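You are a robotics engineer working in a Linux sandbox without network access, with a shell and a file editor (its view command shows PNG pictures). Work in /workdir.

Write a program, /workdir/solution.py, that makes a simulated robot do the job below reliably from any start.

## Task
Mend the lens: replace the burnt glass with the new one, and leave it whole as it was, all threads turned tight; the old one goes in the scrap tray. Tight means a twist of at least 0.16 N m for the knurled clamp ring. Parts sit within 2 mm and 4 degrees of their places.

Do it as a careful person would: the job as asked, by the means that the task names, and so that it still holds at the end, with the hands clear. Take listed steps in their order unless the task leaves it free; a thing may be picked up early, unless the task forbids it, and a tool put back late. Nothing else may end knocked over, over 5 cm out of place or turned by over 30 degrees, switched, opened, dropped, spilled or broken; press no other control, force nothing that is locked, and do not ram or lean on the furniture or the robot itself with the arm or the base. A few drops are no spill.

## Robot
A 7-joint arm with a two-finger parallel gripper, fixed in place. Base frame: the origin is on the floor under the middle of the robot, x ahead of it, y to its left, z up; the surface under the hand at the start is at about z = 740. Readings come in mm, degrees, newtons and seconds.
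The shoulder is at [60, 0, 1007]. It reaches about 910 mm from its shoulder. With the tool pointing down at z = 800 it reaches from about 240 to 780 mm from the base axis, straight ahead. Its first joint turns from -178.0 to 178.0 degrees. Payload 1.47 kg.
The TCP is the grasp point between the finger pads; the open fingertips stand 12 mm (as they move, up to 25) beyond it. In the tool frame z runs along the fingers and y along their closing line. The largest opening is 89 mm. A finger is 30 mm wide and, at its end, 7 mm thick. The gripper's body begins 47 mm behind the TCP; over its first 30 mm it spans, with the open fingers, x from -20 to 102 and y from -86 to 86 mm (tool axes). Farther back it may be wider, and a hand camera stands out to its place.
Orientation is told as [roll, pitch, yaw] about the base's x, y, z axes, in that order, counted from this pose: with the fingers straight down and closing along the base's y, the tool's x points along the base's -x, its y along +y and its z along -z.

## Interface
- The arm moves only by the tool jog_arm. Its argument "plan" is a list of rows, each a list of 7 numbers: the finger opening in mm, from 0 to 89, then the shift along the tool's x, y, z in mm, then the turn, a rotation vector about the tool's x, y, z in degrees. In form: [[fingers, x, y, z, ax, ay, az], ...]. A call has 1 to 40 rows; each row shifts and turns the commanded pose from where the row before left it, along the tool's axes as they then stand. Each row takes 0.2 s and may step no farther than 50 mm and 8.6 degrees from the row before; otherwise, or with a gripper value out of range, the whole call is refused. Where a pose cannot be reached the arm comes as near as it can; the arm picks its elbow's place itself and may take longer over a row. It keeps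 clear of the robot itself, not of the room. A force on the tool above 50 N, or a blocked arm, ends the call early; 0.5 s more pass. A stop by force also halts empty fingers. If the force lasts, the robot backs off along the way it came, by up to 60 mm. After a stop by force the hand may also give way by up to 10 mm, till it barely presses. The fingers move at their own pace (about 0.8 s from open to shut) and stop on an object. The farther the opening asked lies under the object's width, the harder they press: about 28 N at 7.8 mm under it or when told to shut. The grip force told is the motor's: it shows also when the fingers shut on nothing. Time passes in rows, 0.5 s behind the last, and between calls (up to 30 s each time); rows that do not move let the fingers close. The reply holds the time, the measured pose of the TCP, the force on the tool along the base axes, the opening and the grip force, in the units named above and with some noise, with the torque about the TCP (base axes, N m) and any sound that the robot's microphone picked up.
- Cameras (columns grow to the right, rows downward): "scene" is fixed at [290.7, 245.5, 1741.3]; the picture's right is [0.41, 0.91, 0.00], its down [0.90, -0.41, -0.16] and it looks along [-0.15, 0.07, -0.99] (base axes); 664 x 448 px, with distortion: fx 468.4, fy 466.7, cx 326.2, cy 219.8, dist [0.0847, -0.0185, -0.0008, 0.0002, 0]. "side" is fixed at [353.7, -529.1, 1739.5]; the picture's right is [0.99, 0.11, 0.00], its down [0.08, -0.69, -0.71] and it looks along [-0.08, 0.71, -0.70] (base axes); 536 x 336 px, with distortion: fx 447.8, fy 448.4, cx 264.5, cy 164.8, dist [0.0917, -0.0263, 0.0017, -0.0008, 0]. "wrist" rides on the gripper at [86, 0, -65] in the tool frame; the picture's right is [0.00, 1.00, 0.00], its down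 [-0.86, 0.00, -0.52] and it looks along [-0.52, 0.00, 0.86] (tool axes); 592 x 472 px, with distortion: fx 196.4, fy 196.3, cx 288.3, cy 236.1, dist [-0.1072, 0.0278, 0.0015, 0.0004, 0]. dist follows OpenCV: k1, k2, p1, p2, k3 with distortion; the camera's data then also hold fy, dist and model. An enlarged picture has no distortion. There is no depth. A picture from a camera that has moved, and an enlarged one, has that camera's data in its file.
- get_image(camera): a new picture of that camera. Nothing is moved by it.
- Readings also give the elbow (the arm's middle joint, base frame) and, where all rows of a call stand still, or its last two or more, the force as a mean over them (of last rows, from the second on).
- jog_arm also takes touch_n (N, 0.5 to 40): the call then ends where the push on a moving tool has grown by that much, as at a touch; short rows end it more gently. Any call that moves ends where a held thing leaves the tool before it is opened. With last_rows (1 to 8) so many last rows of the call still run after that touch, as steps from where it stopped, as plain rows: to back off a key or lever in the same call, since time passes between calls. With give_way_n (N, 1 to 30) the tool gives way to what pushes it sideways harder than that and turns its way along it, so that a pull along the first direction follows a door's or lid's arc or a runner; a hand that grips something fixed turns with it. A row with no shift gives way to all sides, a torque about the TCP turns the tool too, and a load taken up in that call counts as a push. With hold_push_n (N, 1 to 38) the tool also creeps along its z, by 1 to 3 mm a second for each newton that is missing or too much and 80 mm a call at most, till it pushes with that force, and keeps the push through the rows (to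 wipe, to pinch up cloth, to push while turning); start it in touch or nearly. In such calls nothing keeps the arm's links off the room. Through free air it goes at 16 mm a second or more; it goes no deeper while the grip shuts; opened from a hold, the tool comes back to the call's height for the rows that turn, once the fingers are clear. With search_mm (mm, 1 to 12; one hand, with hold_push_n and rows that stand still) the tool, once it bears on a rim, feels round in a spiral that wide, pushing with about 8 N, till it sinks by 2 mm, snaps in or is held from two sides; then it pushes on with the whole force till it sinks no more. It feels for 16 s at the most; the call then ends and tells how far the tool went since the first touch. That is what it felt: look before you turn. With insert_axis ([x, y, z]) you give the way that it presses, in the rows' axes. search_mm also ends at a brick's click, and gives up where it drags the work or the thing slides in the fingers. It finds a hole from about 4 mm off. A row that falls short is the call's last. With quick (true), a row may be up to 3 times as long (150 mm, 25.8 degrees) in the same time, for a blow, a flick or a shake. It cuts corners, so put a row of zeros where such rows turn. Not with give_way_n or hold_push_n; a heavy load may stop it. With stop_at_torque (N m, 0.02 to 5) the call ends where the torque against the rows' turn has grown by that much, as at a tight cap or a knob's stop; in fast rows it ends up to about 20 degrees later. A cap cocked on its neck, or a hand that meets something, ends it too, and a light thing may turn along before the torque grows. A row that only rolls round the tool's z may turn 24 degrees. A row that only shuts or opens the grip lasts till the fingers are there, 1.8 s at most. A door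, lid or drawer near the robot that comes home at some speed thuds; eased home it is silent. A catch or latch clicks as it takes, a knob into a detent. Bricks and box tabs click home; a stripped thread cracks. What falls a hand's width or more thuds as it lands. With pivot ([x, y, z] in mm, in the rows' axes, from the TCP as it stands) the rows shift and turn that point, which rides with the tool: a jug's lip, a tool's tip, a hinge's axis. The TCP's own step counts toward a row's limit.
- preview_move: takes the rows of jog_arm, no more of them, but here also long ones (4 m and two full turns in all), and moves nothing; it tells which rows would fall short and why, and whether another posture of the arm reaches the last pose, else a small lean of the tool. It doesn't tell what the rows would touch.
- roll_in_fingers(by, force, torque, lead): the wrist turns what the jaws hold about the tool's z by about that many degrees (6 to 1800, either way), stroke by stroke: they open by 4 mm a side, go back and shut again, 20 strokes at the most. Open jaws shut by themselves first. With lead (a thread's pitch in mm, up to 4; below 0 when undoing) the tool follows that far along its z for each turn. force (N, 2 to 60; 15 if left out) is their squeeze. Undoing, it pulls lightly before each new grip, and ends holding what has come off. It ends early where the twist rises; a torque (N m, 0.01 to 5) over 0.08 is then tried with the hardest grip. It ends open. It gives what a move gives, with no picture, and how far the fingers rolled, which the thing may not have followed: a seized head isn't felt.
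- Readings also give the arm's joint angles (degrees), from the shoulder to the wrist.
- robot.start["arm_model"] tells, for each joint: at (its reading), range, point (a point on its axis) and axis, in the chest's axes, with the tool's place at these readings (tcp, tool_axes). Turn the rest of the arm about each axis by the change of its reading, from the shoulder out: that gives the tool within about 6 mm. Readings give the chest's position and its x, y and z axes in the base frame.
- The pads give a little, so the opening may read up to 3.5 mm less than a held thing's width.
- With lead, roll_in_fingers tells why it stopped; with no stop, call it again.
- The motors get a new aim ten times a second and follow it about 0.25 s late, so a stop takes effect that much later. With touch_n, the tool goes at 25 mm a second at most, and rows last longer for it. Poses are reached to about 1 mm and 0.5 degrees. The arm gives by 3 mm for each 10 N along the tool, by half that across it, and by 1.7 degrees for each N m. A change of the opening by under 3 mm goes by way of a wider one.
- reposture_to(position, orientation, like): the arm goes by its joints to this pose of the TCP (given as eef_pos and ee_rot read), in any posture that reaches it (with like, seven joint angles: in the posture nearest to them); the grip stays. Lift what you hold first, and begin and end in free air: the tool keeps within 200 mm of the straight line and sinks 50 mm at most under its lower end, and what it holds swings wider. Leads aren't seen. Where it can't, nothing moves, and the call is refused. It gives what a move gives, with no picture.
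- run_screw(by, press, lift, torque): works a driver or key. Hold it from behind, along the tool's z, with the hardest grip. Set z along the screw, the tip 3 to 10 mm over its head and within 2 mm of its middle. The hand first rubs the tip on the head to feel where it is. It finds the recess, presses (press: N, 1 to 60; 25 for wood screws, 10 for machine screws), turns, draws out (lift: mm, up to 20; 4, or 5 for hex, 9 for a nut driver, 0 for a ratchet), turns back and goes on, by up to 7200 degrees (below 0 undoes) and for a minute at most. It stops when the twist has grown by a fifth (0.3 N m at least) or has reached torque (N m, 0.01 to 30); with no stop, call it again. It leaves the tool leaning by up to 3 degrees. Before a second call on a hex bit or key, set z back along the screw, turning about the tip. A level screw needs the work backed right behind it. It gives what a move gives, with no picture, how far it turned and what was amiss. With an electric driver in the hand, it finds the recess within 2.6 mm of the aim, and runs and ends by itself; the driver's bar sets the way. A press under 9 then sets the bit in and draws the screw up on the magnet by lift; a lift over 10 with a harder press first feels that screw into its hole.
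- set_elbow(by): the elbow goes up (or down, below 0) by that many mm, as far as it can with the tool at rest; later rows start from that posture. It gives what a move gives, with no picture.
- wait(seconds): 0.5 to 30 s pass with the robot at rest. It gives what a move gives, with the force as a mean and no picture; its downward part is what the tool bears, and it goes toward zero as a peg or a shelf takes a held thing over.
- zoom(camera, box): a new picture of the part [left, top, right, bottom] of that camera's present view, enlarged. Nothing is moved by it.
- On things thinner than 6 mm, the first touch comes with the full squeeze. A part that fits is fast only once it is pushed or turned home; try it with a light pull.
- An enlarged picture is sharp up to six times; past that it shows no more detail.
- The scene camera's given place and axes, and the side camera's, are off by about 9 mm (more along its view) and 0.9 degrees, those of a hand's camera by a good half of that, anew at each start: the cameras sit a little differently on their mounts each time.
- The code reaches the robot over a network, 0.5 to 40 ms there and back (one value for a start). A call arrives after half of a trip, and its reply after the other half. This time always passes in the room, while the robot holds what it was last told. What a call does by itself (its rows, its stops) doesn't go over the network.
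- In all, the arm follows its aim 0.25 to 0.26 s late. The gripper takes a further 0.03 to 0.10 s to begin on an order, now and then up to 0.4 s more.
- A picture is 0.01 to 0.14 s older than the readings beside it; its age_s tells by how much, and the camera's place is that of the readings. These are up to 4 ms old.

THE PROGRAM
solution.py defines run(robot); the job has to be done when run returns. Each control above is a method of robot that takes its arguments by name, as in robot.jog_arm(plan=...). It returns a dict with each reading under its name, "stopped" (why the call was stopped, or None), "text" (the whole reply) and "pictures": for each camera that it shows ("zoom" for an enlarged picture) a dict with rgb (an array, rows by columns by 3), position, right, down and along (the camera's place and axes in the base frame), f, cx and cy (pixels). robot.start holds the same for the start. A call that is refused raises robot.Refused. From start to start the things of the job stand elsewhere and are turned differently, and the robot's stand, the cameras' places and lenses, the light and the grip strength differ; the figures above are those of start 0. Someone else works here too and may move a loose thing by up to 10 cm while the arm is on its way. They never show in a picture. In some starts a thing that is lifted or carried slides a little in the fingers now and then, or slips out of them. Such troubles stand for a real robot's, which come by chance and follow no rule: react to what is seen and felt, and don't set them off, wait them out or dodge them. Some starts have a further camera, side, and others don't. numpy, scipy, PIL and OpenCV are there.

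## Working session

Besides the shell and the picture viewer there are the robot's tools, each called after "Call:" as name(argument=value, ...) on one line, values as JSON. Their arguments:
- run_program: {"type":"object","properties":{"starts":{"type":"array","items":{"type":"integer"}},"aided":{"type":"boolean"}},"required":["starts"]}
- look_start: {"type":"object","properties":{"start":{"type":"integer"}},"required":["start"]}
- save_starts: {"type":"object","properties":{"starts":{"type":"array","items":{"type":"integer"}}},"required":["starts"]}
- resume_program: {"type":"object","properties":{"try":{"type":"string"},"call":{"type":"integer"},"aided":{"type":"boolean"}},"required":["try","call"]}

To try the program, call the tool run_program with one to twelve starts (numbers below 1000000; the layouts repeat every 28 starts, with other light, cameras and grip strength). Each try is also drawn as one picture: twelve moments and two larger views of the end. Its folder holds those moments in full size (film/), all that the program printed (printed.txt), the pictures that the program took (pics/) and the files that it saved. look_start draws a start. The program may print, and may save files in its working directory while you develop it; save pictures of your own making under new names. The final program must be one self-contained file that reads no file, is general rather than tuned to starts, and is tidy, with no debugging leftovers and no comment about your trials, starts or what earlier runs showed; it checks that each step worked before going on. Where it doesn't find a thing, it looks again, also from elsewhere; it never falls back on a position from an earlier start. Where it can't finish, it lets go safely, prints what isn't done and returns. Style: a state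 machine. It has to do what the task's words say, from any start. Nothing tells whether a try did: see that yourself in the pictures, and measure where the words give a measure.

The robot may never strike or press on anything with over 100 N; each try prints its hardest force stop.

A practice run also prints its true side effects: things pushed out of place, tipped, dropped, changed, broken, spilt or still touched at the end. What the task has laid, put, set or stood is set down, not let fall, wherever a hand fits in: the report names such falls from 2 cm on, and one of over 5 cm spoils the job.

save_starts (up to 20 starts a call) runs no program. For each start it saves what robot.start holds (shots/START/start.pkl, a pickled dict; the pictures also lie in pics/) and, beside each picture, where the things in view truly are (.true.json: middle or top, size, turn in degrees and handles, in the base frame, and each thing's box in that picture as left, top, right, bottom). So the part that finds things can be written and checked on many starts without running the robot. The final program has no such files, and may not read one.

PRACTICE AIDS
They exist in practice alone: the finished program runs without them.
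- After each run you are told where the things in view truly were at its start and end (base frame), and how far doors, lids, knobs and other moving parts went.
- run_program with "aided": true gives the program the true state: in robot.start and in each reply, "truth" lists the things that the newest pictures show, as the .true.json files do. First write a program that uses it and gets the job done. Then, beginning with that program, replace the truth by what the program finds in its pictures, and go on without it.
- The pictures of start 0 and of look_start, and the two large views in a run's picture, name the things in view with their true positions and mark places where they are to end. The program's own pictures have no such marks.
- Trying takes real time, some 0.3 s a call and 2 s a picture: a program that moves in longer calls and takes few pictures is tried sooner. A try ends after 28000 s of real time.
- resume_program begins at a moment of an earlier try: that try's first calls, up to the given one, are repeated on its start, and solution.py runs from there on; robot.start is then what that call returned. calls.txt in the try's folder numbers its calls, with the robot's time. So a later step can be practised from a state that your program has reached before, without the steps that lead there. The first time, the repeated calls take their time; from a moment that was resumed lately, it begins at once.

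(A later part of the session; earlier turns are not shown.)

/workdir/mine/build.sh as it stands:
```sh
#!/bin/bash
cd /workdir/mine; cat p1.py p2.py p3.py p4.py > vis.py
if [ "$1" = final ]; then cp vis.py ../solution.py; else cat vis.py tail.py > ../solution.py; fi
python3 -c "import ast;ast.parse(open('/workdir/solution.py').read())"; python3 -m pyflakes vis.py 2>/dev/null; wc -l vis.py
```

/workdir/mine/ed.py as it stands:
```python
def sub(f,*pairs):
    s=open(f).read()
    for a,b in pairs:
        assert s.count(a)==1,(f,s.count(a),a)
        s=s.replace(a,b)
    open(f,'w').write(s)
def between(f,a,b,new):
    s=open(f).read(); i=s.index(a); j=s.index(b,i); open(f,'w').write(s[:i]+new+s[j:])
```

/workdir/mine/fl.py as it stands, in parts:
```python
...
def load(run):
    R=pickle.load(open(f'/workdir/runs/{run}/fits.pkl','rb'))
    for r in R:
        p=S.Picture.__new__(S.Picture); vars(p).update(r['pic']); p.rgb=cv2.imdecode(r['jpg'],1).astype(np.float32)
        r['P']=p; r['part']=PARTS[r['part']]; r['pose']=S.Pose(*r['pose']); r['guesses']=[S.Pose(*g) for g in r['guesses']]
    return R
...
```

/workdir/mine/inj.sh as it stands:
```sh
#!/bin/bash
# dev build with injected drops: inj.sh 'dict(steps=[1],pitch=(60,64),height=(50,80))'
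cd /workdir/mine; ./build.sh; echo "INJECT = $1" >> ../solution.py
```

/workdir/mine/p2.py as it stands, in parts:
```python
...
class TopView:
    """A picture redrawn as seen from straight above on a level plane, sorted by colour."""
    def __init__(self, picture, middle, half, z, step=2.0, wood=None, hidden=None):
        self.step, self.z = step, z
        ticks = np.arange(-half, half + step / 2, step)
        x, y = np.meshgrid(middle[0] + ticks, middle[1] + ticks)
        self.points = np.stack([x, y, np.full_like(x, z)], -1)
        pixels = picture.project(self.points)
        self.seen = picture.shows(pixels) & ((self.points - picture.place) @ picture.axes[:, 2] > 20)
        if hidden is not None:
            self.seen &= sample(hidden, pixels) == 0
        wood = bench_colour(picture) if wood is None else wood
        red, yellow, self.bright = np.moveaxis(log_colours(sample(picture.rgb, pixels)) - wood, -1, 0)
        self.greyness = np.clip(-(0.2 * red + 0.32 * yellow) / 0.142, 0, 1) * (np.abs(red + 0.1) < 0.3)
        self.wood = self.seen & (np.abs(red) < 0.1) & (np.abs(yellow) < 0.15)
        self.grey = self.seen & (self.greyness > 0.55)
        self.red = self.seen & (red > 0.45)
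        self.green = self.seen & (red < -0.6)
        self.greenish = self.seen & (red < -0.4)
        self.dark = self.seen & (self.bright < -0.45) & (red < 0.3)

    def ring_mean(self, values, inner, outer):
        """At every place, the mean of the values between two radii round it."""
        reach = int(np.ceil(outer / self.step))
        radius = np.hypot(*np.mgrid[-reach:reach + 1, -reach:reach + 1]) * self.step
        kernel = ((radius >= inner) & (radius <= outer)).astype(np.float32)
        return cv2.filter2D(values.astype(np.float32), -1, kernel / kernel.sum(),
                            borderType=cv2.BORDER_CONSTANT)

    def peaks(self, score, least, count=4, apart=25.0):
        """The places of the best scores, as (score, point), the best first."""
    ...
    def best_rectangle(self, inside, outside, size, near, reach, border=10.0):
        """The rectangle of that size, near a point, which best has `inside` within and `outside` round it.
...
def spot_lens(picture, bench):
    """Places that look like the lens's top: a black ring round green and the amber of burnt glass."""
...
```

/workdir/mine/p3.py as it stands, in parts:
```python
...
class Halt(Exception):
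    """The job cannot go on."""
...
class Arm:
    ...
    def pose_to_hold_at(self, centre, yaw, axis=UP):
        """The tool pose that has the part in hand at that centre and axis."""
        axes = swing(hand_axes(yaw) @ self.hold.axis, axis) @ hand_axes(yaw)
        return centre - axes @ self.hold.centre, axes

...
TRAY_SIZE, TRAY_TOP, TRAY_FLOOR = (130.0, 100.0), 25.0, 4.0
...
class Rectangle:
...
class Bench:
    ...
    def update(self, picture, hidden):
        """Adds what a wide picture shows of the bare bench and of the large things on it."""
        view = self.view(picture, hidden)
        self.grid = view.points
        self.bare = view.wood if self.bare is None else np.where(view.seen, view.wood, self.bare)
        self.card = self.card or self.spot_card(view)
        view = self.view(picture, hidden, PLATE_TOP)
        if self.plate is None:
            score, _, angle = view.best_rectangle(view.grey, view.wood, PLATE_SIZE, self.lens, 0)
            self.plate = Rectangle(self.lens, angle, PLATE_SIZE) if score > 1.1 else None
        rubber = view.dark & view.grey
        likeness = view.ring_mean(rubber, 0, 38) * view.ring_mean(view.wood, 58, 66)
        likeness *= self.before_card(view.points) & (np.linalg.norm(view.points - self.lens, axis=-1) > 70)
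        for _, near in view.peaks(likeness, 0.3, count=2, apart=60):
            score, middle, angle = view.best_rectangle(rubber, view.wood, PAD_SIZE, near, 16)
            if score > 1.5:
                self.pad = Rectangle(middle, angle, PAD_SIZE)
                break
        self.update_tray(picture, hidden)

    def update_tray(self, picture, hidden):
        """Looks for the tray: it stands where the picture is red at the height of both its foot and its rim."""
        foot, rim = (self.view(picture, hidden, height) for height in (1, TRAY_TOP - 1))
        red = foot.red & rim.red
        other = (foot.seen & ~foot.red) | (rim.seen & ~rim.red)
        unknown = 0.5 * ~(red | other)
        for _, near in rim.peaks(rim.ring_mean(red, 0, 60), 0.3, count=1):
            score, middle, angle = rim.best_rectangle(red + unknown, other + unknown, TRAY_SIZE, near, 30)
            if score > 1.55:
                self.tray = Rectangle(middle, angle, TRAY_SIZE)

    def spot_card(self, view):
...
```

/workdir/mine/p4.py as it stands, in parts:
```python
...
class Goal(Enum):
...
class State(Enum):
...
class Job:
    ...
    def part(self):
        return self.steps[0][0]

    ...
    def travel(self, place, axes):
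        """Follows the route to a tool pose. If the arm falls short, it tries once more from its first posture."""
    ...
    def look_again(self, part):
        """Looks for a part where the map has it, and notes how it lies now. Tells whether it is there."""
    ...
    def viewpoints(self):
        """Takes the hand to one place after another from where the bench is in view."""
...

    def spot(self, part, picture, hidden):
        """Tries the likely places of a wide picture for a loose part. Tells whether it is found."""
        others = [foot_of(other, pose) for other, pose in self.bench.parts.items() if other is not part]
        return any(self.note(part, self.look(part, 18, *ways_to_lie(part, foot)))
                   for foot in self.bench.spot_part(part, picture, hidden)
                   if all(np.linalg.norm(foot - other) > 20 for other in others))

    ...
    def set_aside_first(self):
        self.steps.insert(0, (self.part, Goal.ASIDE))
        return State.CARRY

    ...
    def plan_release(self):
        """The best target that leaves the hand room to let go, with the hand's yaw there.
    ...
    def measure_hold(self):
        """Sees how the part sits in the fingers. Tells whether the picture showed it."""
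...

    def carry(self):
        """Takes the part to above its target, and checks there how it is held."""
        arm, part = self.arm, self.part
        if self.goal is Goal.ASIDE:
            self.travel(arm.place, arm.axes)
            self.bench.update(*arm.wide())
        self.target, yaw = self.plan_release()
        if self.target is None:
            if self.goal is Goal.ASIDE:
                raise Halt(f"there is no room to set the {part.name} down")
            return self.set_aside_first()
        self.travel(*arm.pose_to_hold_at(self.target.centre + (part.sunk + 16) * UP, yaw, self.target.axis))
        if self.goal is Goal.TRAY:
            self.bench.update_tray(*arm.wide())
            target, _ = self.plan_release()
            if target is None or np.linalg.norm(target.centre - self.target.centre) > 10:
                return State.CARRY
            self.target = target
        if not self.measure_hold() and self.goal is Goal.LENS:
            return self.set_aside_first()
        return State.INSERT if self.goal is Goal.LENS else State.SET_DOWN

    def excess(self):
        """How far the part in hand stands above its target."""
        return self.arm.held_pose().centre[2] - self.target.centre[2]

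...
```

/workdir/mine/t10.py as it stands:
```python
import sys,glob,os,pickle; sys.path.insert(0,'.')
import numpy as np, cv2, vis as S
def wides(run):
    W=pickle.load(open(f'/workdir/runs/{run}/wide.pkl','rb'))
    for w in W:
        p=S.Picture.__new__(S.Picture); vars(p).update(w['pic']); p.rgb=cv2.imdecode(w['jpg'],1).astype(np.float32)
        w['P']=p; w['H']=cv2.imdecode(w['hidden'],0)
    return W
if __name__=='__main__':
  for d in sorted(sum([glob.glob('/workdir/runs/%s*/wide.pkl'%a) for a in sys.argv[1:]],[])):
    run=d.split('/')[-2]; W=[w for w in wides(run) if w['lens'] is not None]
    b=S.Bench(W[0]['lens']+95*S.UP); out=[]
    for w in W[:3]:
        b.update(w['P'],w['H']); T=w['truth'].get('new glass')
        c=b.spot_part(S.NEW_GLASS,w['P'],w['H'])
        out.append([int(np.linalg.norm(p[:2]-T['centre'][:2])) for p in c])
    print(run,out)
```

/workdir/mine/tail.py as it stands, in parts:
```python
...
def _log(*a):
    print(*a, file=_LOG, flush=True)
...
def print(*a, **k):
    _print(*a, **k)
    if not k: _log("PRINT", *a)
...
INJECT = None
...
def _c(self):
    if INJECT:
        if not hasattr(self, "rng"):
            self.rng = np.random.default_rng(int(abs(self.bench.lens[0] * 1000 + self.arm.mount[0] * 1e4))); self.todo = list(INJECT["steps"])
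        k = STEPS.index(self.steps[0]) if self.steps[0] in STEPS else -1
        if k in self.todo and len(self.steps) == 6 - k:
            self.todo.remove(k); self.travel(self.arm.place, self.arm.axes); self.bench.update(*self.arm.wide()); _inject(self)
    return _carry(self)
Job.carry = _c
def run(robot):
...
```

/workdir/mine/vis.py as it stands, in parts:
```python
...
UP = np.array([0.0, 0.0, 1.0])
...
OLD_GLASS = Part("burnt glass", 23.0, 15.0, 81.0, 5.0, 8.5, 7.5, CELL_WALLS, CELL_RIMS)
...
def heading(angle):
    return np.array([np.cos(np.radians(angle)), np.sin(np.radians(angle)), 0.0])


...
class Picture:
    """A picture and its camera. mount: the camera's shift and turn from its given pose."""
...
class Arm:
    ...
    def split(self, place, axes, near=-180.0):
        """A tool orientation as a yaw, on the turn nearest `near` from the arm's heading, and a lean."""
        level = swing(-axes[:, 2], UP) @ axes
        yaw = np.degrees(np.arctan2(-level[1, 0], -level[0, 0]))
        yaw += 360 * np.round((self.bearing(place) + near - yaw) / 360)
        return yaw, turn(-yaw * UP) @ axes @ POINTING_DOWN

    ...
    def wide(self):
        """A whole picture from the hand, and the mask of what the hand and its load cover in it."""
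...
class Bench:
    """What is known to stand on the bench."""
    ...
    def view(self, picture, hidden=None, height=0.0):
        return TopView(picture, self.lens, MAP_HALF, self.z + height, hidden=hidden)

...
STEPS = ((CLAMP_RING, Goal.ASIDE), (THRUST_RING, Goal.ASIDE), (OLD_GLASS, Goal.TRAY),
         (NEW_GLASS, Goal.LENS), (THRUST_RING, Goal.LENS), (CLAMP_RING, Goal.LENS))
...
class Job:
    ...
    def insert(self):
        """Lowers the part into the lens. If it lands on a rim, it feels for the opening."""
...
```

```bash
cd /workdir/mine && cat > t14.py <<'E'
from t10 import *
from multiprocessing import Pool
def tray(b,picture,hidden):
    foot, rim = (b.view(picture, hidden, height) for height in (1, S.TRAY_TOP - 1))
    red = foot.red & rim.red
    other = (foot.seen & ~foot.red) | (rim.seen & ~rim.red)
    unknown = 0.5 * ~(red | other)
    for _, near in rim.peaks(rim.ring_mean(red, 0, 60), 0.3, count=1):
        return rim.best_rectangle(red + unknown, other + unknown, S.TRAY_SIZE, near, 30),red,other
    return None,red,other
def one(d):
    run=d.split('/')[-2]; W=[w for w in wides(run) if w['lens'] is not None]
    b=S.Bench(W[0]['lens']+95*S.UP); out=[]
    for w in W:
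        T=w['truth'].get('scrap tray') or w['truth'].get('lens scrap')
        r,_,_=tray(b,w['P'],w['H']); c=np.array(T.get('centre') or T['top'])
        near=np.linalg.norm((w['tcp'][0]-c)[:2])<45
        if near: out.append(f"{w['n']}:"+('none' if r is None else f"{r[0]:.2f}/{np.linalg.norm((r[1]-c)[:2]):.0f}"))
    return run+' '+' '.join(out)
if __name__=='__main__':
    with Pool(4) as p:
        for l in p.imap(one,sorted(sum([glob.glob('/workdir/runs/%s*/wide.pkl'%a) for a in sys.argv[1:]],[]))): print(l)
E
python3 t14.py 026 022 015 025; python3 - <<'E'
import sys; sys.path.insert(0,'/workdir/mine')
from t14 import *
ims=[]
for run,n in (('026_start120',117),('026_start121',None),('026_start118',None)):
    W=[w for w in wides(run) if w['lens'] is not None]; b=S.Bench(W[0]['lens']+95*S.UP)
    c=np.array(W[-1]['truth']['scrap tray']['centre'])
    w=[w for w in W if np.linalg.norm((w['tcp'][0]-c)[:2])<45][0]
    r,red,other=tray(b,w['P'],w['H'])
    im=np.zeros(red.shape+(3,),np.uint8)+60; im[red]=(0,0,255); im[other]=(200,200,200)
    k=((c[:2]-b.lens[:2]+480)/2).astype(int); im=np.pad(im,((80,80),(80,80),(0,0)))[k[1]:k[1]+160,k[0]:k[0]+160]
    p=w['P'].rgb.astype(np.uint8)[...,::-1].copy(); p[w['H']>0]//=2
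    ims.append(np.vstack([cv2.resize(p,(480,383)),cv2.resize(im,(480,480),interpolation=0)]))
cv2.imwrite('/workdir/mine/a.png',np.hstack(ims))
E
```

```text
015_start63 108:1.59/2
015_start64 114:none
015_start65 173:1.52/2
015_start66 112:1.58/2
015_start67 112:1.59/1
015_start68 112:1.60/1
015_start69 113:1.57/2
015_start84 113:1.58/2
015_start85 112:1.56/1
015_start86 115:1.57/1
015_start87 108:1.53/1
015_start88 118:1.59/2
022_start89 214:1.45/2
022_start90 278:1.58/1
022_start91 184:1.91/2 213:1.57/1
022_start92 137:1.46/21
025_start94 117:1.57/2
025_start95 112:1.60/1
025_start96 112:none
026_start112 120:1.54/1
026_start113 121:1.58/3
026_start114 113:1.54/2
026_start115 112:1.59/1
026_start116 103:1.52/1
026_start117 117:1.46/2
026_start118 105:1.62/1 107:1.66/3 109:1.51/1
026_start119 107:1.38/21
026_start120 117:1.43/20 122:1.44/22
026_start121 119:1.52/1
026_start122 139:1.49/2
026_start97 109:1.57/2
```

View /workdir/mine/a.png

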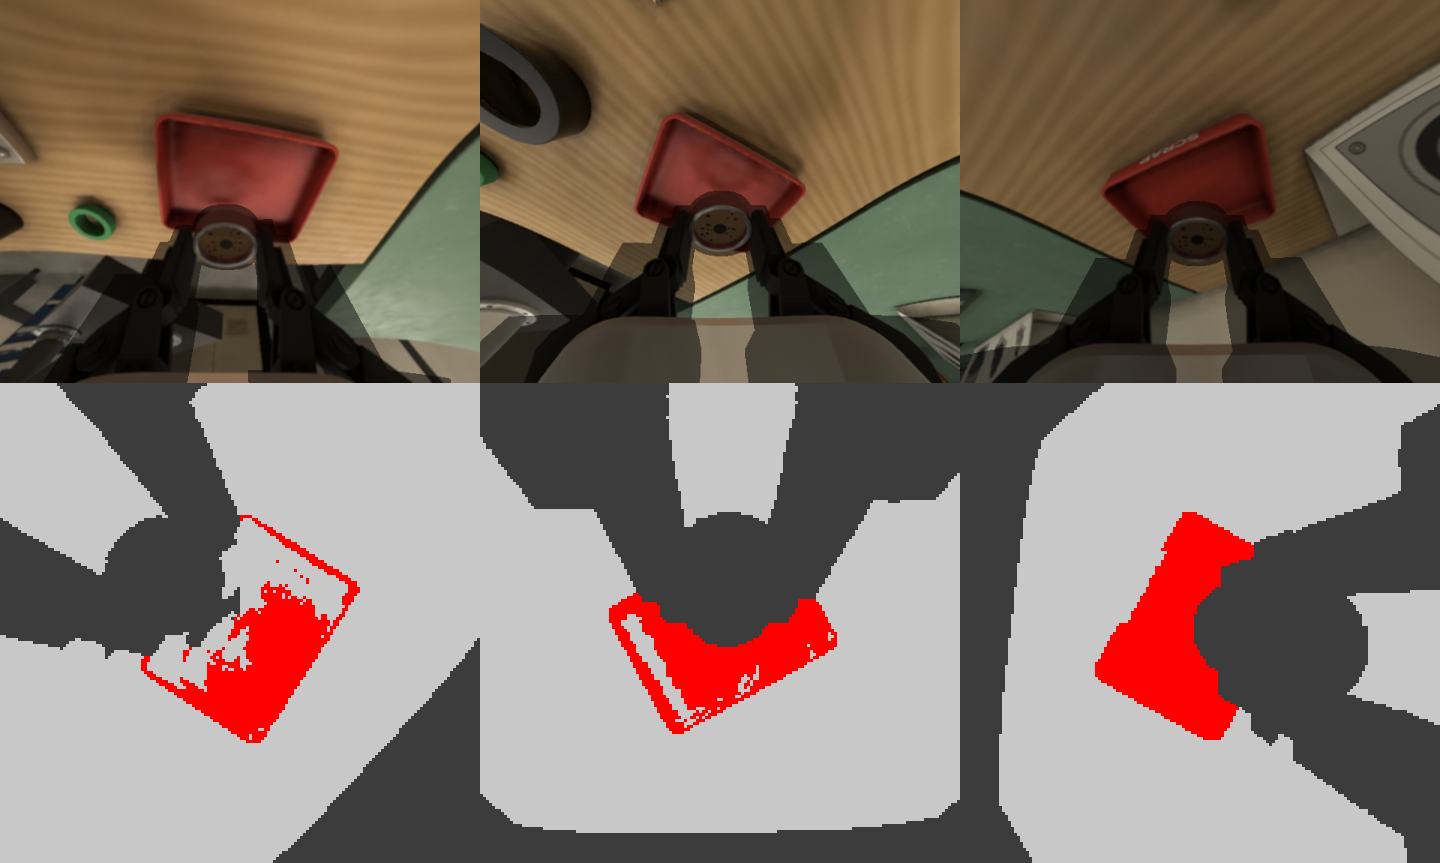

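```bash
cd /workdir/mine && grep -n "\.red" p?.py; cat > t15.py <<'E'
from t14 import *
_init=S.TopView.__init__
def one(d):
    run=d.split('/')[-2]; W=[w for w in wides(run) if w['lens'] is not None]
    if not W: return []
    b=S.Bench(W[0]['lens']+95*S.UP); out=[]
    for w in W:
        T=w['truth'].get('scrap tray') or w['truth'].get('lens scrap')
        if T is None: continue
        r,_,_=tray(b,w['P'],w['H']); c=np.array(T.get('centre') or T['top'])
        near=np.linalg.norm((w['tcp'][0]-c)[:2])<45
        out.append((run,w['n'],near,0 if r is None else r[0],np.nan if r is None else np.linalg.norm((r[1]-c)[:2]), np.nan if r is None else (r[2]-T['yaw']+90)%180-90))
    return out
if __name__=='__main__':
    with Pool(4) as p: R=sum(p.map(one,sorted(sum([glob.glob('/workdir/runs/%s*/wide.pkl'%a) for a in sys.argv[1:]],[]))),[])
    pickle.dump(R,open('/tmp/t15.pkl','wb'))
    print('near',' '.join(f"{r[3]:.2f}/{r[4]:.0f}" for r in sorted(R,key=lambda r:r[3]) if r[2]))
    F=[r for r in R if not r[2] and '120' not in r[0]]
    for lo,hi in ((0,1),(1,1.3),(1.3,1.4),(1.4,1.45),(1.45,1.5),(1.5,1.55),(1.55,1.7),(1.7,2.1)):
        e=np.array([r[4] for r in F if lo<=r[3]<hi]); print(lo,hi,len(e),np.sort(e)[::-1][:8].round() if len(e) else '')
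E
python3 t15.py 026 022 015 025 014; sed -i 's/self.red = self.seen & (red > 0.45)/self.red = self.seen \& (red > 0.15) \& (red - yellow > 0.45)/' p2.py; ./build.sh; python3 t15.py 026 022 015 025 014
```

```text
p2.py:38:        self.red = self.seen & (red > 0.45)
p2.py:92:    amber = view.seen & (view.greyness < 0.45) & ~view.greenish & ~view.red & (view.bright > -0.7)
p3.py:339:        red = foot.red & rim.red
p3.py:340:        other = (foot.seen & ~foot.red) | (rim.seen & ~rim.red)
near 0.00/nan 0.00/nan 1.38/21 1.43/20 1.44/22 1.45/2 1.46/21 1.46/2 1.48/1 1.49/2 1.50/2 1.51/2 1.51/1 1.51/2 1.51/1 1.52/2 1.52/1 1.52/2 1.52/1 1.52/1 1.52/2 1.53/1 1.53/1 1.54/2 1.54/2 1.54/1 1.56/2 1.56/1 1.57/2 1.57/1 1.57/2 1.57/2 1.57/1 1.57/2 1.57/1 1.58/1 1.58/2 1.58/1 1.58/1 1.58/2 1.58/3 1.59/1 1.59/2 1.59/1 1.59/1 1.59/1 1.59/2 1.59/1 1.59/2 1.59/2 1.60/1 1.60/1 1.60/2 1.60/1 1.61/1 1.62/1 1.66/3 1.91/2
0 1 45 [nan nan nan nan nan nan nan nan]
1 1.3 2 [28.  2.]
1.3 1.4 10 [7. 4. 4. 3. 2. 2. 2. 2.]
1.4 1.45 5 [20.  9.  5.  4.  4.]
1.45 1.5 7 [21.  9.  6.  5.  4.  3.  2.]
1.5 1.55 10 [10.  6.  6.  6.  5.  4.  3.  2.]
1.55 1.7 30 [7. 6. 6. 5. 5. 5. 4. 3.]
1.7 2.1 160 [8. 8. 6. 6. 6. 6. 6. 6.]
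1533 vis.py
near 1.54/1 1.54/1 1.56/2 1.57/1 1.57/1 1.57/2 1.57/3 1.57/3 1.57/1 1.57/2 1.57/2 1.57/1 1.57/2 1.57/2 1.58/1 1.58/1 1.58/2 1.58/1 1.58/2 1.58/2 1.58/2 1.58/1 1.58/1 1.58/2 1.58/2 1.59/3 1.59/1 1.59/1 1.59/1 1.59/1 1.59/1 1.60/2 1.60/1 1.60/1 1.60/1 1.60/1 1.60/2 1.60/1 1.60/1 1.61/1 1.61/1 1.61/2 1.61/2 1.61/1 1.62/1 1.63/1 1.65/1 1.66/3 1.66/1 1.71/1 1.74/3 1.77/3 1.78/3 1.78/1 1.78/2 1.78/1 1.79/1 1.95/2
0 1 42 [nan nan nan nan nan nan nan nan]
1 1.3 3 [28. 26.  4.]
1.3 1.4 12 [13.  6.  4.  4.  2.  2.  2.  2.]
1.4 1.45 2 [22.  9.]
1.45 1.5 6 [19.  6.  5.  5.  4.  4.]
1.5 1.55 10 [6. 6. 6. 5. 5. 4. 4. 3.]
1.55 1.7 22 [10.  9.  8.  6.  6.  6.  5.  5.]
1.7 2.1 172 [8. 7. 6. 6. 6. 6. 6. 6.]
```

```bash
cd /workdir/mine && python3 - <<'E'
from ed import *
sub('p3.py',
('''        """Looks for the tray: it stands where the picture is red at the height of both its foot and its rim."""
''','''        """Tells whether a picture shows the tray: it stands where both its foot's level and its rim's are red."""
'''),
('''            if score > 1.55:
                self.tray = Rectangle(middle, angle, TRAY_SIZE)
''','''            if score > 1.5:
                self.tray = Rectangle(middle, angle, TRAY_SIZE)
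                return True
        return False
'''))
between('p4.py','    def carry(self):','    def excess(self):','''    def go_to_target(self):
        """Takes the part in hand to above the best place for it. Tells whether there is one."""
        self.target, yaw = self.plan_release()
        if self.target is not None:
            above = self.target.centre + (self.part.sunk + 16) * UP
            self.travel(*self.arm.pose_to_hold_at(above, yaw, self.target.axis))
        return self.target is not None

    def carry(self):
        """Takes the part to above its target, and checks there how it is held."""
        arm = self.arm
        if self.goal is Goal.ASIDE:
            self.travel(arm.place, arm.axes)
            self.bench.update(*arm.wide())
        if self.goal is Goal.TRAY and self.go_to_target():
            self.see_tray()
        if not self.go_to_target():
            if self.goal is Goal.ASIDE:
                raise Halt(f"there is no room to set the {self.part.name} down")
            return self.set_aside_first()
        if not self.measure_hold() and self.goal is Goal.LENS:
            return self.set_aside_first()
        return State.INSERT if self.goal is Goal.LENS else State.SET_DOWN

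''')
sub('p4.py',
('''    def spot(self, part, picture, hidden):''','''    def see_tray(self):
        """Makes sure of where the tray stands now: from here, or else from all round."""
        if not any(self.bench.update_tray(*self.arm.wide()) for _ in chain([None], self.viewpoints())):
            raise Halt("the scrap tray was not found")

    def spot(self, part, picture, hidden):'''),
('''        bench.update_tray(*arm.wide())
        if not self.look_again(OLD_GLASS)''','''        self.see_tray()
        if not self.look_again(OLD_GLASS)'''))
E
./build.sh; ls ../shots | wc -l; cat > t16.py <<'E'
import glob,pickle,json,numpy as np, vis as S
from multiprocessing import Pool
def one(f):
    st=pickle.load(open(f,'rb')); T=None
    for j in glob.glob(f.replace('start.pkl','pics/*.true.json')):
        d=json.load(open(j)); d=d if isinstance(d,list) else d.get('things',d)
        for t in d:
            if t['name']=='knurled clamp ring': T=np.array(t.get('centre') or t.get('middle'))
    s=sorted([x for d in st['pictures'].values() for x in S.spot_lens(S.Picture(d),740)],key=lambda x:-x[0])
    return f.split('/')[-2],[(round(a,2),None if T is None else int(np.linalg.norm((p-T)[:2]))) for a,p in s[:3]]
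if __name__=='__main__':
    with Pool(4) as p:
        for r in p.imap(one,sorted(glob.glob('/workdir/shots/*/start.pkl'))): print(*r)
E
python3 t16.py
```

```text
1542 vis.py
34
0 [(1.0, 6), (1.0, 13), (0.99, 6)]
1 [(1.0, 6), (1.0, 12), (1.0, 24)]
10 [(1.0, 12), (1.0, 5), (1.0, 6)]
11 [(1.0, 29), (1.0, 11), (1.0, 10)]
12 [(1.0, 5), (1.0, 20), (0.91, 21)]
13 [(1.0, 4), (1.0, 11), (0.52, 630)]
2 [(1.0, 17), (1.0, 3), (1.0, 1)]
28 [(1.0, 1), (1.0, 4), (0.62, 13)]
29 [(1.0, 14), (0.99, 7), (0.72, 15)]
3 [(1.0, 8), (1.0, 5), (0.92, 10)]
30 [(1.0, 23), (0.83, 13), (0.39, 27)]
31 [(1.0, 6), (1.0, 9), (0.31, 25)]
32 [(1.0, 16), (1.0, 11), (0.96, 10)]
33 [(1.0, 7), (0.78, 8), (0.48, 26)]
34 [(1.0, 9), (0.61, 14)]
35 [(1.0, 6), (1.0, 10), (0.33, 26)]
36 [(1.0, 22), (1.0, 15), (0.35, 24)]
37 [(1.0, 16), (1.0, 8), (1.0, 10)]
38 [(1.0, 7), (1.0, 14), (0.36, 37)]
39 [(1.0, 17), (1.0, 4), (0.61, 23)]
4 [(1.0, 6), (1.0, 10), (1.0, 17)]
40 [(1.0, 2), (0.85, 5), (0.35, 22)]
41 [(1.0, 8), (1.0, 8), (1.0, 24)]
5 [(1.0, 13), (1.0, 16), (1.0, 14)]
56 [(1.0, 9), (1.0, 5), (0.47, 28)]
57 [(1.0, 11), (1.0, 14), (0.98, 9)]
6 [(1.0, 15), (1.0, 8), (1.0, 17)]
61 [(1.0, 6), (1.0, 3), (1.0, 16)]
63 [(1.0, 15), (0.56, 8), (0.33, 28)]
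64 [(1.0, 22), (1.0, 4), (1.0, 9)]
67 [(1.0, 17), (1.0, 20), (1.0, 8)]
7 [(1.0, 4), (1.0, 11), (1.0, 21)]
8 [(1.0, 10), (1.0, 7), (0.68, 17)]
9 [(1.0, 18), (0.96, 9), (0.93, 13)]
```

```bash
cd /workdir/mine && python3 - <<'E'
from ed import *
sub('tail.py',('''        k = STEPS.index(self.steps[0]) if self.steps[0] in STEPS else -1
''','''        k = STEPS.index(self.steps[0]) if self.steps[0] in STEPS else -1
        if k == 2 and INJECT.pop("tray", None):
            t = self.bench.tray; d = 95 * heading(self.rng.uniform(0, 360))
            self.bench.tray = Rectangle(t.middle + d, t.angle + self.rng.uniform(-30, 30), t.size); _log("    INJECT tray", d.round())
'''))
E
./inj.sh 'dict(steps=[5],pitch=(10,40),height=(70,110),here=0,tray=1)'
```

```text
1542 vis.py
```

Call:
run_program(starts=[120,123,124,125,140,141], aided=true)

```text
start 120: the program ran to its end; ended at 736 s after 472 calls; force stops 0; side effects: none; picture: runs/027_start120/film.png
truly, at the start (base frame, mm): new glass middle [102.0, 514.0, 747.0], turned -47.0 degrees; green thrust ring middle [364.0, 407.0, 824.0], turned -45.0 degrees; knurled clamp ring middle [364.0, 407.0, 819.0], turned -45.0 degrees; burnt glass middle [364.0, 407.0, 814.0], turned -45.0 degrees; lens scrap top [495.0, 185.0, 744.0], turned -52.0 degrees; scrap tray middle [495.0, 185.0, 752.0], turned -52.0 degrees
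truly, at the end (base frame, mm): new glass middle [364.0, 406.0, 814.0], turned -46.0 degrees; green thrust ring middle [364.0, 407.0, 824.0], turned -45.0 degrees; knurled clamp ring middle [364.0, 407.0, 819.0], turned 50.0 degrees; burnt glass middle [496.0, 184.0, 751.0], turned -165.0 degrees; lens scrap top [495.0, 184.0, 744.0], turned -51.0 degrees; scrap tray middle [495.0, 184.0, 752.0], turned -51.0 degrees; lens leaflet middle [515.0, 504.0, 873.0], turned -43.0 degrees; rubber pad middle [230.0, 513.0, 744.0], turned -45.0 degrees
The clamp ring is set aside.
The thrust ring is set aside.
The burnt glass is laid in the scrap tray.
The new glass is fitted to the lens.
The thrust ring is fitted to the lens.
The clamp ring is set aside.
The thrust ring is fitted to the lens.
The clamp ring slipped out of the fingers.
The clamp ring slipped out of the fingers.
The clamp ring is set aside.
The thrust ring is fitted to the lens.
The clamp ring is fitted to the lens.
The lens is mended.

start 123: the program ran to its end; ended at 541 s after 285 calls; force stops 0; side effects: none; picture: runs/027_start123/film.png
truly, at the start (base frame, mm): new glass middle [152.0, 444.0, 747.0], turned 64.0 degrees; green thrust ring middle [258.0, 513.0, 824.0], turned -45.0 degrees; knurled clamp ring middle [258.0, 513.0, 819.0], turned -45.0 degrees; burnt glass middle [258.0, 513.0, 814.0], turned -45.0 degrees; lens scrap top [404.0, 368.0, 744.0], turned -38.0 degrees; scrap tray middle [404.0, 368.0, 752.0], turned -38.0 degrees; lens leaflet middle [372.0, 660.0, 873.0], turned -43.0 degrees
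truly, at the end (base frame, mm): new glass middle [258.0, 513.0, 814.0], turned 65.0 degrees; green thrust ring middle [258.0, 513.0, 824.0], turned -45.0 degrees; knurled clamp ring middle [258.0, 513.0, 819.0], turned -9.0 degrees; burnt glass middle [404.0, 367.0, 751.0], turned -175.0 degrees; lens scrap top [404.0, 368.0, 744.0], turned -38.0 degrees; scrap tray middle [404.0, 368.0, 752.0], turned -38.0 degrees; lens leaflet middle [372.0, 660.0, 873.0], turned -43.0 degrees; rubber pad middle [124.0, 619.0, 744.0], turned -45.0 degrees
The clamp ring is set aside.
The thrust ring is set aside.
The burnt glass is laid in the scrap tray.
The new glass is fitted to the lens.
The thrust ring is fitted to the lens.
The clamp ring slipped out of the fingers.
The clamp ring is set aside.
The thrust ring is fitted to the lens.
The clamp ring is fitted to the lens.
The lens is mended.

start 124: the program ran to its end; ended at 541 s after 256 calls; force stops 0; side effects: lens ring on the floor; picture: runs/027_start124/film.png
truly, at the start (base frame, mm): new glass middle [55.0, 641.0, 747.0], turned 72.0 degrees; green thrust ring middle [293.0, 477.0, 824.0], turned -45.0 degrees; knurled clamp ring middle [293.0, 477.0, 819.0], turned -45.0 degrees; burnt glass middle [293.0, 477.0, 814.0], turned -45.0 degrees; lens scrap top [418.0, 340.0, 744.0], turned -35.0 degrees; rubber pad middle [159.0, 583.0, 744.0], turned -45.0 degrees; scrap tray middle [418.0, 340.0, 752.0], turned -35.0 degrees; lens leaflet middle [455.0, 589.0, 873.0], turned -45.0 degrees
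truly, at the end (base frame, mm): new glass middle [293.0, 477.0, 814.0], turned 71.0 degrees; green thrust ring middle [294.0, 477.0, 824.0], turned -46.0 degrees; knurled clamp ring middle [495.0, -26.0, 16.0], turned -100.0 degrees; burnt glass middle [418.0, 339.0, 751.0], turned -46.0 degrees; lens scrap top [418.0, 340.0, 744.0], turned -35.0 degrees; scrap tray middle [418.0, 340.0, 752.0], turned -35.0 degrees; rubber pad middle [159.0, 583.0, 744.0], turned -45.0 degrees
The clamp ring is set aside.
The thrust ring is set aside.
The burnt glass is laid in the scrap tray.
The new glass is fitted to the lens.
The thrust ring is fitted to the lens.
The clamp ring slipped out of the fingers.
Stopped: the clamp ring was not found.
Not done: the clamp ring is not set aside.
Not done: the thrust ring is not fitted to the lens.
Not done: the clamp ring is not fitted to the lens.

start 125: the program ran to its end; ended at 499 s after 256 calls; force stops 0; side effects: none; picture: runs/027_start125/film.png
truly, at the start (base frame, mm): new glass middle [125.0, 487.0, 753.0], turned -115.0 degrees; green thrust ring middle [258.0, 442.0, 824.0], turned -45.0 degrees; knurled clamp ring middle [258.0, 442.0, 819.0], turned -45.0 degrees; burnt glass middle [258.0, 442.0, 814.0], turned -45.0 degrees; lens scrap top [372.0, 274.0, 744.0], turned -47.0 degrees; lens leaflet middle [347.0, 591.0, 873.0], turned -40.0 degrees; rubber pad middle [163.0, 524.0, 744.0], turned -37.0 degrees; scrap tray middle [372.0, 274.0, 752.0], turned -47.0 degrees
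truly, at the end (base frame, mm): new glass middle [258.0, 442.0, 814.0], turned -131.0 degrees; green thrust ring middle [258.0, 442.0, 824.0], turned -45.0 degrees; knurled clamp ring middle [258.0, 442.0, 819.0], turned 127.0 degrees; burnt glass middle [373.0, 276.0, 751.0], turned -44.0 degrees; lens scrap top [372.0, 274.0, 744.0], turned -47.0 degrees; scrap tray middle [372.0, 274.0, 752.0], turned -47.0 degrees; lens leaflet middle [347.0, 591.0, 873.0], turned -40.0 degrees; rubber pad middle [163.0, 524.0, 744.0], turned -37.0 degrees
The clamp ring is set aside.
The thrust ring is set aside.
The burnt glass is laid in the scrap tray.
The new glass is fitted to the lens.
The thrust ring is fitted to the lens.
The clamp ring slipped out of the fingers.
The clamp ring is set aside.
The thrust ring is fitted to the lens.
The clamp ring is fitted to the lens.
The lens is mended.

start 140: the program ran to its end; ended at 531 s after 274 calls; force stops 0; side effects: none; picture: runs/027_start140/film.png
truly, at the start (base frame, mm): new glass middle [302.0, 377.0, 753.0], turned -122.0 degrees; green thrust ring middle [258.0, 442.0, 824.0], turned -45.0 degrees; knurled clamp ring middle [258.0, 442.0, 819.0], turned -45.0 degrees; burnt glass middle [258.0, 442.0, 814.0], turned -45.0 degrees; lens scrap top [379.0, 178.0, 744.0], turned -26.0 degrees; rubber pad middle [124.0, 548.0, 744.0], turned -45.0 degrees; lens leaflet middle [334.0, 603.0, 873.0], turned -43.0 degrees
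truly, at the end (base frame, mm): new glass middle [258.0, 442.0, 814.0], turned -120.0 degrees; green thrust ring middle [258.0, 442.0, 824.0], turned -42.0 degrees; knurled clamp ring middle [258.0, 442.0, 819.0], turned -154.0 degrees; burnt glass middle [380.0, 177.0, 751.0], turned -159.0 degrees; lens scrap top [379.0, 178.0, 744.0], turned -26.0 degrees; scrap tray middle [379.0, 178.0, 752.0], turned -26.0 degrees
The clamp ring is set aside.
The thrust ring is set aside.
The burnt glass is laid in the scrap tray.
The new glass is fitted to the lens.
The thrust ring is fitted to the lens.
The clamp ring slipped out of the fingers.
The clamp ring is set aside.
The thrust ring is fitted to the lens.
The clamp ring is fitted to the lens.
The lens is mended.

start 141: the program ran to its end; ended at 500 s after 257 calls; force stops 0; side effects: none; picture: runs/027_start141/film.png
truly, at the start (base frame, mm): new glass middle [98.0, 655.0, 752.0], turned 87.0 degrees; green thrust ring middle [223.0, 477.0, 824.0], turned -45.0 degrees; knurled clamp ring middle [223.0, 477.0, 819.0], turned -45.0 degrees; burnt glass middle [223.0, 477.0, 814.0], turned -45.0 degrees; lens scrap top [273.0, 272.0, 744.0], turned -48.0 degrees; rubber pad middle [88.0, 583.0, 744.0], turned -45.0 degrees; lens leaflet middle [353.0, 607.0, 873.0], turned -45.0 degrees; scrap tray middle [273.0, 272.0, 752.0], turned -48.0 degrees
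truly, at the end (base frame, mm): new glass middle [223.0, 477.0, 814.0], turned 87.0 degrees; green thrust ring middle [223.0, 477.0, 824.0], turned -45.0 degrees; knurled clamp ring middle [223.0, 477.0, 819.0], turned 125.0 degrees; burnt glass middle [273.0, 271.0, 751.0], turned -45.0 degrees; lens scrap top [273.0, 272.0, 744.0], turned -48.0 degrees; scrap tray middle [273.0, 272.0, 752.0], turned -48.0 degrees; lens leaflet middle [353.0, 607.0, 873.0], turned -45.0 degrees; rubber pad middle [88.0, 583.0, 744.0], turned -45.0 degrees
The clamp ring is set aside.
The thrust ring is set aside.
The burnt glass is laid in the scrap tray.
The new glass is fitted to the lens.
The thrust ring is fitted to the lens.
The clamp ring slipped out of the fingers.
The clamp ring is set aside.
The thrust ring is fitted to the lens.
The clamp ring is fitted to the lens.
The lens is mended.
```

```bash
cd /workdir/mine && python3 sm.py 027 | cut -c1-400; for s in 120 123 124 125 140 141; do sed -n '/INJECT tray/,/STATE set_down/p' ../runs/027_start$s/log.txt | grep -v "FIT\|HOLD\|zoom" | cut -c1-130; done;  grep -n "INJECT\|PRINT\|TRUTH knurled\|TRUTH scrap" ../runs/027_start120/log.txt | cut -c1-130|tail -n +12;  grep -n "INJECT\|PRINT\|TRUTH knurled\|TRUTH scrap" ../runs/027_start124/log.txt | cut -c1-130|tail -n +12
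```

```text
027_start120 [I] [U] [A] [A] [L] [L] approach approach search approach approach approach grasp SLIP search approach grasp carry SLIP search [A] [A] approach [S] inspect | off 1.5 1.0 0.4 0.1 | Mz 0.25 | F 6.0 | odd -18.9,20.5,-49° -1.8,2.8,-29° 
027_start123 [I] [U] [A] [A] [L] [L] approach grasp SLIP search approach approach approach [S] inspect | off 0.6 0.6 0.2 | Mz 0.24 | F 6.1 | odd 
027_start124 [I] [U] [A] approach [A] [L] [L] approach grasp SLIP search | off 0.4 0.1 | Mz None | F 4.91 | odd -0.1,15.7,11° 
027_start125 [I] [U] [A] [A] [L] [L] approach grasp SLIP search approach approach [S] inspect | off 0.5 0.2 0.2 | Mz 0.27 | F 4.1 | odd 
027_start140 [I] [U] [A] [A] [L] [L] approach grasp SLIP search approach approach approach [S] inspect | off 0.6 0.1 0.2 | Mz 0.27 | F 11.2 | odd 
027_start141 [I] [U] [A] [A] [L] [L] approach grasp SLIP search approach approach [S] inspect | off 0.1 0.9 0.2 | Mz 0.25 | F 6.5 | odd 
    INJECT tray [-52. -80.   0.]
STATE carry burnt glass TRAY cpu 19
  117 jog_ {'rows': 26, 'g': 0.0, 'd': [-236.6, -129.6, 31.8, 0.5, 0.1, 105.0]} t239.2 p[440.8, 105.8, 814.6] r[-0.2, -0.1, -101.6
      TRUTH burnt glass [366.0, 407.0, 821.0] -> [441.0, 105.0, 792.0] tilt 0 yaw -150.0
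  118 get_image {'camera': 'wrist'}
  119 jog_ {'rows': 10, 'g': 0.0, 'd': [91.4, 26.5, 2.4, -0.1, -0.1, 15.0]} t243.6 p[494.8, 184.4, 811.5] r[0.0, -0.5, -116.3] F[0
      TRUTH burnt glass [441.0, 105.0, 792.0] -> [494.0, 184.0, 789.0] tilt 0 yaw -165.0
    BENCH ('plate', ([364.0, 407.0], 46.5)) ('card', ([515.0, 508.0], 46.5)) ('tray', ([494.0, 185.0], 129.0)) ('pad', ([230.0, 51
STATE set_down burnt glass TRAY cpu 21
    INJECT tray [92. 23.  0.]
STATE carry burnt glass TRAY cpu 19
  116 jog_ {'rows': 26, 'g': 0.0, 'd': [-201.7, 63.3, 32.4, 0.2, -0.0, 135.0]} t239.2 p[498.0, 387.6, 811.3] r[0.2, -0.2, -115.8] 
      TRUTH burnt glass [258.0, 513.0, 822.0] -> [498.0, 387.0, 789.0] tilt 0 yaw -180.0
  117 get_image {'camera': 'wrist'}
  118 jog_ {'rows': 29, 'g': 0.0, 'd': [164.0, -114.4, -214.2, -0.1, 0.5, -155.0]} t247.6 p[223.0, 419.7, 1025.3] r[0.4, 0.0, 39.0
      TRUTH burnt glass [498.0, 387.0, 789.0] -> [223.0, 420.0, 1003.0] tilt 0 yaw -25.0
  119 get_image {'camera': 'wrist'}
  120 jog_ {'rows': 23, 'g': 0.0, 'd': [-133.8, 37.5, 213.2, 0.5, -0.6, 150.0]} t255.0 p[404.2, 366.4, 812.6] r[0.3, -0.1, -110.8]
      TRUTH burnt glass [223.0, 420.0, 1003.0] -> [404.0, 367.0, 790.0] tilt 0 yaw -175.0
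    BENCH ('plate', ([258.0, 513.0], 46.5)) ('card', ([373.0, 663.0], 46.5)) ('tray', ([404.0, 367.0], 142.5)) ('pad', ([124.0, 61
STATE set_down burnt glass TRAY cpu 23
    INJECT tray [ 73. -61.   0.]
STATE carry burnt glass TRAY cpu 21
  118 jog_ {'rows': 24, 'g': 0.0, 'd': [-140.2, 247.9, 17.2, -0.4, 7.3, -0.0]} t248.8 p[491.4, 274.5, 812.8] r[-0.3, 10.4, -106.6]
      TRUTH burnt glass [294.0, 476.0, 825.0] -> [492.0, 277.0, 790.0] tilt 1 yaw -45.0
  119 get_image {'camera': 'wrist'}
  120 jog_ {'rows': 10, 'g': 0.0, 'd': [39.9, -89.7, 8.2, -0.1, -0.1, -0.0]} t253.1 p[417.0, 340.8, 812.2] r[-0.3, 10.4, -106.6] F
      TRUTH burnt glass [492.0, 277.0, 790.0] -> [417.0, 343.0, 790.0] tilt 1 yaw -45.0
    BENCH ('plate', ([294.0, 477.0], 43.5)) ('card', ([462.0, 589.0], 45.0)) ('tray', ([418.0, 341.0], 145.5)) ('pad', ([160.0, 58
STATE set_down burnt glass TRAY cpu 23
    INJECT tray [-16. -94.   0.]
STATE carry burnt glass TRAY cpu 20
  104 jog_ {'rows': 24, 'g': 0.0, 'd': [-53.7, -274.6, 33.9, 0.2, 0.1, 15.0]} t230.4 p[354.3, 179.2, 813.4] r[-0.5, 0.1, 1.3] F[-0
      TRUTH burnt glass [258.0, 442.0, 821.0] -> [355.0, 179.0, 790.0] tilt 0 yaw -60.0
  105 get_image {'camera': 'wrist'}
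  106 jog_ {'rows': 10, 'g': 0.0, 'd': [-30.1, 93.4, 0.3, -0.1, -0.4, -15.0]} t234.6 p[371.4, 275.9, 811.8] r[-0.4, -0.4, 16.4] F[
      TRUTH burnt glass [355.0, 179.0, 790.0] -> [372.0, 276.0, 789.0] tilt 0 yaw -44.0
    BENCH ('plate', ([258.0, 442.0], 46.5)) ('card', ([348.0, 591.0], 49.5)) ('tray', ([372.0, 276.0], 132.0)) ('pad', ([162.0, 52
STATE set_down burnt glass TRAY cpu 22
    INJECT tray [-67.  68.   0.]
STATE carry burnt glass TRAY cpu 19
  109 jog_ {'rows': 18, 'g': 0.0, 'd': [-20.9, -202.5, 30.9, 0.0, -0.0, 15.0]} t227.2 p[310.8, 244.4, 813.4] r[-0.2, 0.2, 1.0] F[-
      TRUTH burnt glass [259.0, 441.0, 821.0] -> [310.0, 244.0, 791.0] tilt 0 yaw -62.0
  110 get_image {'camera': 'wrist'}
  111 jog_ {'rows': 20, 'g': 0.0, 'd': [56.9, 127.3, -211.6, -0.1, -0.3, -35.0]} t232.0 p[215.7, 350.2, 1024.2] r[-0.2, -0.2, 35.8
      TRUTH burnt glass [310.0, 244.0, 791.0] -> [216.0, 350.0, 1001.0] tilt 0 yaw -27.0
  112 get_image {'camera': 'wrist'}
  113 jog_ {'rows': 25, 'g': 0.0, 'd': [-177.2, -56.4, 212.5, 0.1, 0.2, 135.0]} t239.2 p[381.7, 180.1, 812.4] r[-0.1, 0.2, -98.8] 
      TRUTH burnt glass [216.0, 350.0, 1001.0] -> [382.0, 181.0, 789.0] tilt 0 yaw -159.0
    BENCH ('plate', ([258.0, 442.0], 43.5)) ('card', ([333.0, 608.0], 46.5)) ('tray', ([380.0, 178.0], 154.5)) ('pad', ([124.0, 54
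STATE set_down burnt glass TRAY cpu 21
    INJECT tray [14. 94.  0.]
STATE carry burnt glass TRAY cpu 20
  110 jog_ {'rows': 14, 'g': 0.0, 'd': [-17.9, -128.1, 32.7, 0.0, 0.0, 0.0]} t228.8 p[287.2, 365.3, 811.9] r[-0.2, 0.1, 21.3] F[0.
      TRUTH burnt glass [222.0, 478.0, 822.0] -> [287.0, 365.0, 788.0] tilt 0 yaw -45.0
  111 get_image {'camera': 'wrist'}
  112 jog_ {'rows': 10, 'g': 0.0, 'd': [47.3, -82.3, -1.3, -0.2, -0.3, 0.0]} t233.2 p[272.3, 271.0, 814.5] r[-0.1, -0.2, 21.4] F[-
      TRUTH burnt glass [287.0, 365.0, 788.0] -> [272.0, 271.0, 791.0] tilt 0 yaw -45.0
    BENCH ('plate', ([223.0, 477.0], 46.5)) ('card', ([353.0, 613.0], 45.0)) ('tray', ([273.0, 271.0], 132.0)) ('pad', ([89.0, 581
STATE set_down burnt glass TRAY cpu 22
245:PRINT The new glass is fitted to the lens.
282:PRINT The thrust ring is fitted to the lens.
326:PRINT The clamp ring is set aside.
332:PRINT The thrust ring is fitted to the lens.
355:      TRUTH knurled clamp ring [431.0, 273.0, 756.0] -> [430.0, 273.0, 765.0] tilt 0 yaw 140.0
357:      TRUTH knurled clamp ring [430.0, 273.0, 765.0] -> [430.0, 273.0, 798.0] tilt 0 yaw 140.0
360:      TRUTH knurled clamp ring [430.0, 273.0, 798.0] -> [318.0, 272.0, 809.0] tilt 25 yaw -1.0
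361:    INJECT clamp ring [313. 277. 823.] 25
363:      TRUTH knurled clamp ring [318.0, 272.0, 809.0] -> [404.0, 210.0, 770.0] tilt 146 yaw 115.0
364:PRINT The clamp ring slipped out of the fingers.
400:      TRUTH knurled clamp ring [404.0, 209.0, 770.0] -> [403.0, 208.0, 777.0] tilt 146 yaw 115.0
403:      TRUTH knurled clamp ring [403.0, 208.0, 777.0] -> [405.0, 209.0, 812.0] tilt 146 yaw 115.0
409:      TRUTH knurled clamp ring [405.0, 209.0, 812.0] -> [439.0, 183.0, 781.0] tilt 180 yaw 115.0
410:PRINT The clamp ring slipped out of the fingers.
482:      TRUTH knurled clamp ring [439.0, 183.0, 781.0] -> [440.0, 182.0, 789.0] tilt 180 yaw 115.0
485:      TRUTH knurled clamp ring [440.0, 182.0, 789.0] -> [439.0, 182.0, 799.0] tilt 180 yaw 115.0
556:      TRUTH knurled clamp ring [439.0, 182.0, 799.0] -> [345.0, 268.0, 815.0] tilt 89 yaw -68.0
563:      TRUTH knurled clamp ring [345.0, 268.0, 815.0] -> [344.0, 266.0, 814.0] tilt 89 yaw -65.0
565:      TRUTH knurled clamp ring [344.0, 266.0, 814.0] -> [344.0, 264.0, 775.0] tilt 89 yaw -67.0
567:      TRUTH knurled clamp ring [344.0, 264.0, 775.0] -> [343.0, 265.0, 770.0] tilt 89 yaw -67.0
601:      TRUTH knurled clamp ring [342.0, 266.0, 770.0] -> [343.0, 266.0, 778.0] tilt 90 yaw -62.0
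604:      TRUTH knurled clamp ring [343.0, 266.0, 778.0] -> [343.0, 266.0, 811.0] tilt 90 yaw -62.0
608:      TRUTH knurled clamp ring [343.0, 266.0, 811.0] -> [274.0, 326.0, 801.0] tilt 0 yaw 149.0
615:      TRUTH knurled clamp ring [274.0, 326.0, 801.0] -> [272.0, 329.0, 801.0] tilt 0 yaw 150.0
617:      TRUTH knurled clamp ring [272.0, 329.0, 801.0] -> [274.0, 327.0, 761.0] tilt 0 yaw 149.0
619:      TRUTH knurled clamp ring [274.0, 327.0, 761.0] -> [275.0, 327.0, 756.0] tilt 0 yaw 149.0
625:PRINT The clamp ring is set aside.
631:PRINT The thrust ring is fitted to the lens.
645:      TRUTH knurled clamp ring [276.0, 327.0, 756.0] -> [275.0, 328.0, 764.0] tilt 0 yaw 149.0
648:      TRUTH knurled clamp ring [275.0, 328.0, 764.0] -> [364.0, 406.0, 868.0] tilt 0 yaw 44.0
655:      TRUTH knurled clamp ring [364.0, 406.0, 868.0] -> [363.0, 407.0, 849.0] tilt 0 yaw 44.0
657:      TRUTH knurled clamp ring [363.0, 407.0, 849.0] -> [365.0, 407.0, 850.0] tilt 1 yaw 44.0
659:      TRUTH knurled clamp ring [365.0, 407.0, 850.0] -> [363.0, 407.0, 849.0] tilt 1 yaw 45.0
661:      TRUTH knurled clamp ring [363.0, 407.0, 849.0] -> [365.0, 407.0, 850.0] tilt 1 yaw 44.0
663:      TRUTH knurled clamp ring [365.0, 407.0, 850.0] -> [363.0, 406.0, 849.0] tilt 0 yaw 44.0
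666:      TRUTH knurled clamp ring [363.0, 406.0, 850.0] -> [364.0, 407.0, 824.0] tilt 0 yaw 44.0
751:PRINT The clamp ring is fitted to the lens.
758:PRINT The lens is mended.
300:      TRUTH knurled clamp ring [203.0, 396.0, 756.0] -> [204.0, 397.0, 764.0] tilt 0 yaw 141.0
302:      TRUTH knurled clamp ring [204.0, 397.0, 764.0] -> [203.0, 396.0, 797.0] tilt 0 yaw 141.0
305:      TRUTH knurled clamp ring [203.0, 396.0, 797.0] -> [147.0, 459.0, 815.0] tilt 15 yaw 72.0
306:    INJECT clamp ring [143. 459. 831.] 15
308:      TRUTH knurled clamp ring [147.0, 459.0, 815.0] -> [246.0, 281.0, 770.0] tilt 90 yaw 102.0
309:PRINT The clamp ring slipped out of the fingers.
312:      TRUTH knurled clamp ring [246.0, 281.0, 770.0] -> [384.0, 102.0, 31.0] tilt 162 yaw 113.0
314:      TRUTH knurled clamp ring [384.0, 102.0, 31.0] -> [495.0, -26.0, 16.0] tilt 180 yaw -100.0
603:PRINT Stopped: the clamp ring was not found.
604:PRINT Not done: the clamp ring is not set aside.
605:PRINT Not done: the thrust ring is not fitted to the lens.
606:PRINT Not done: the clamp ring is not fitted to the lens.
```

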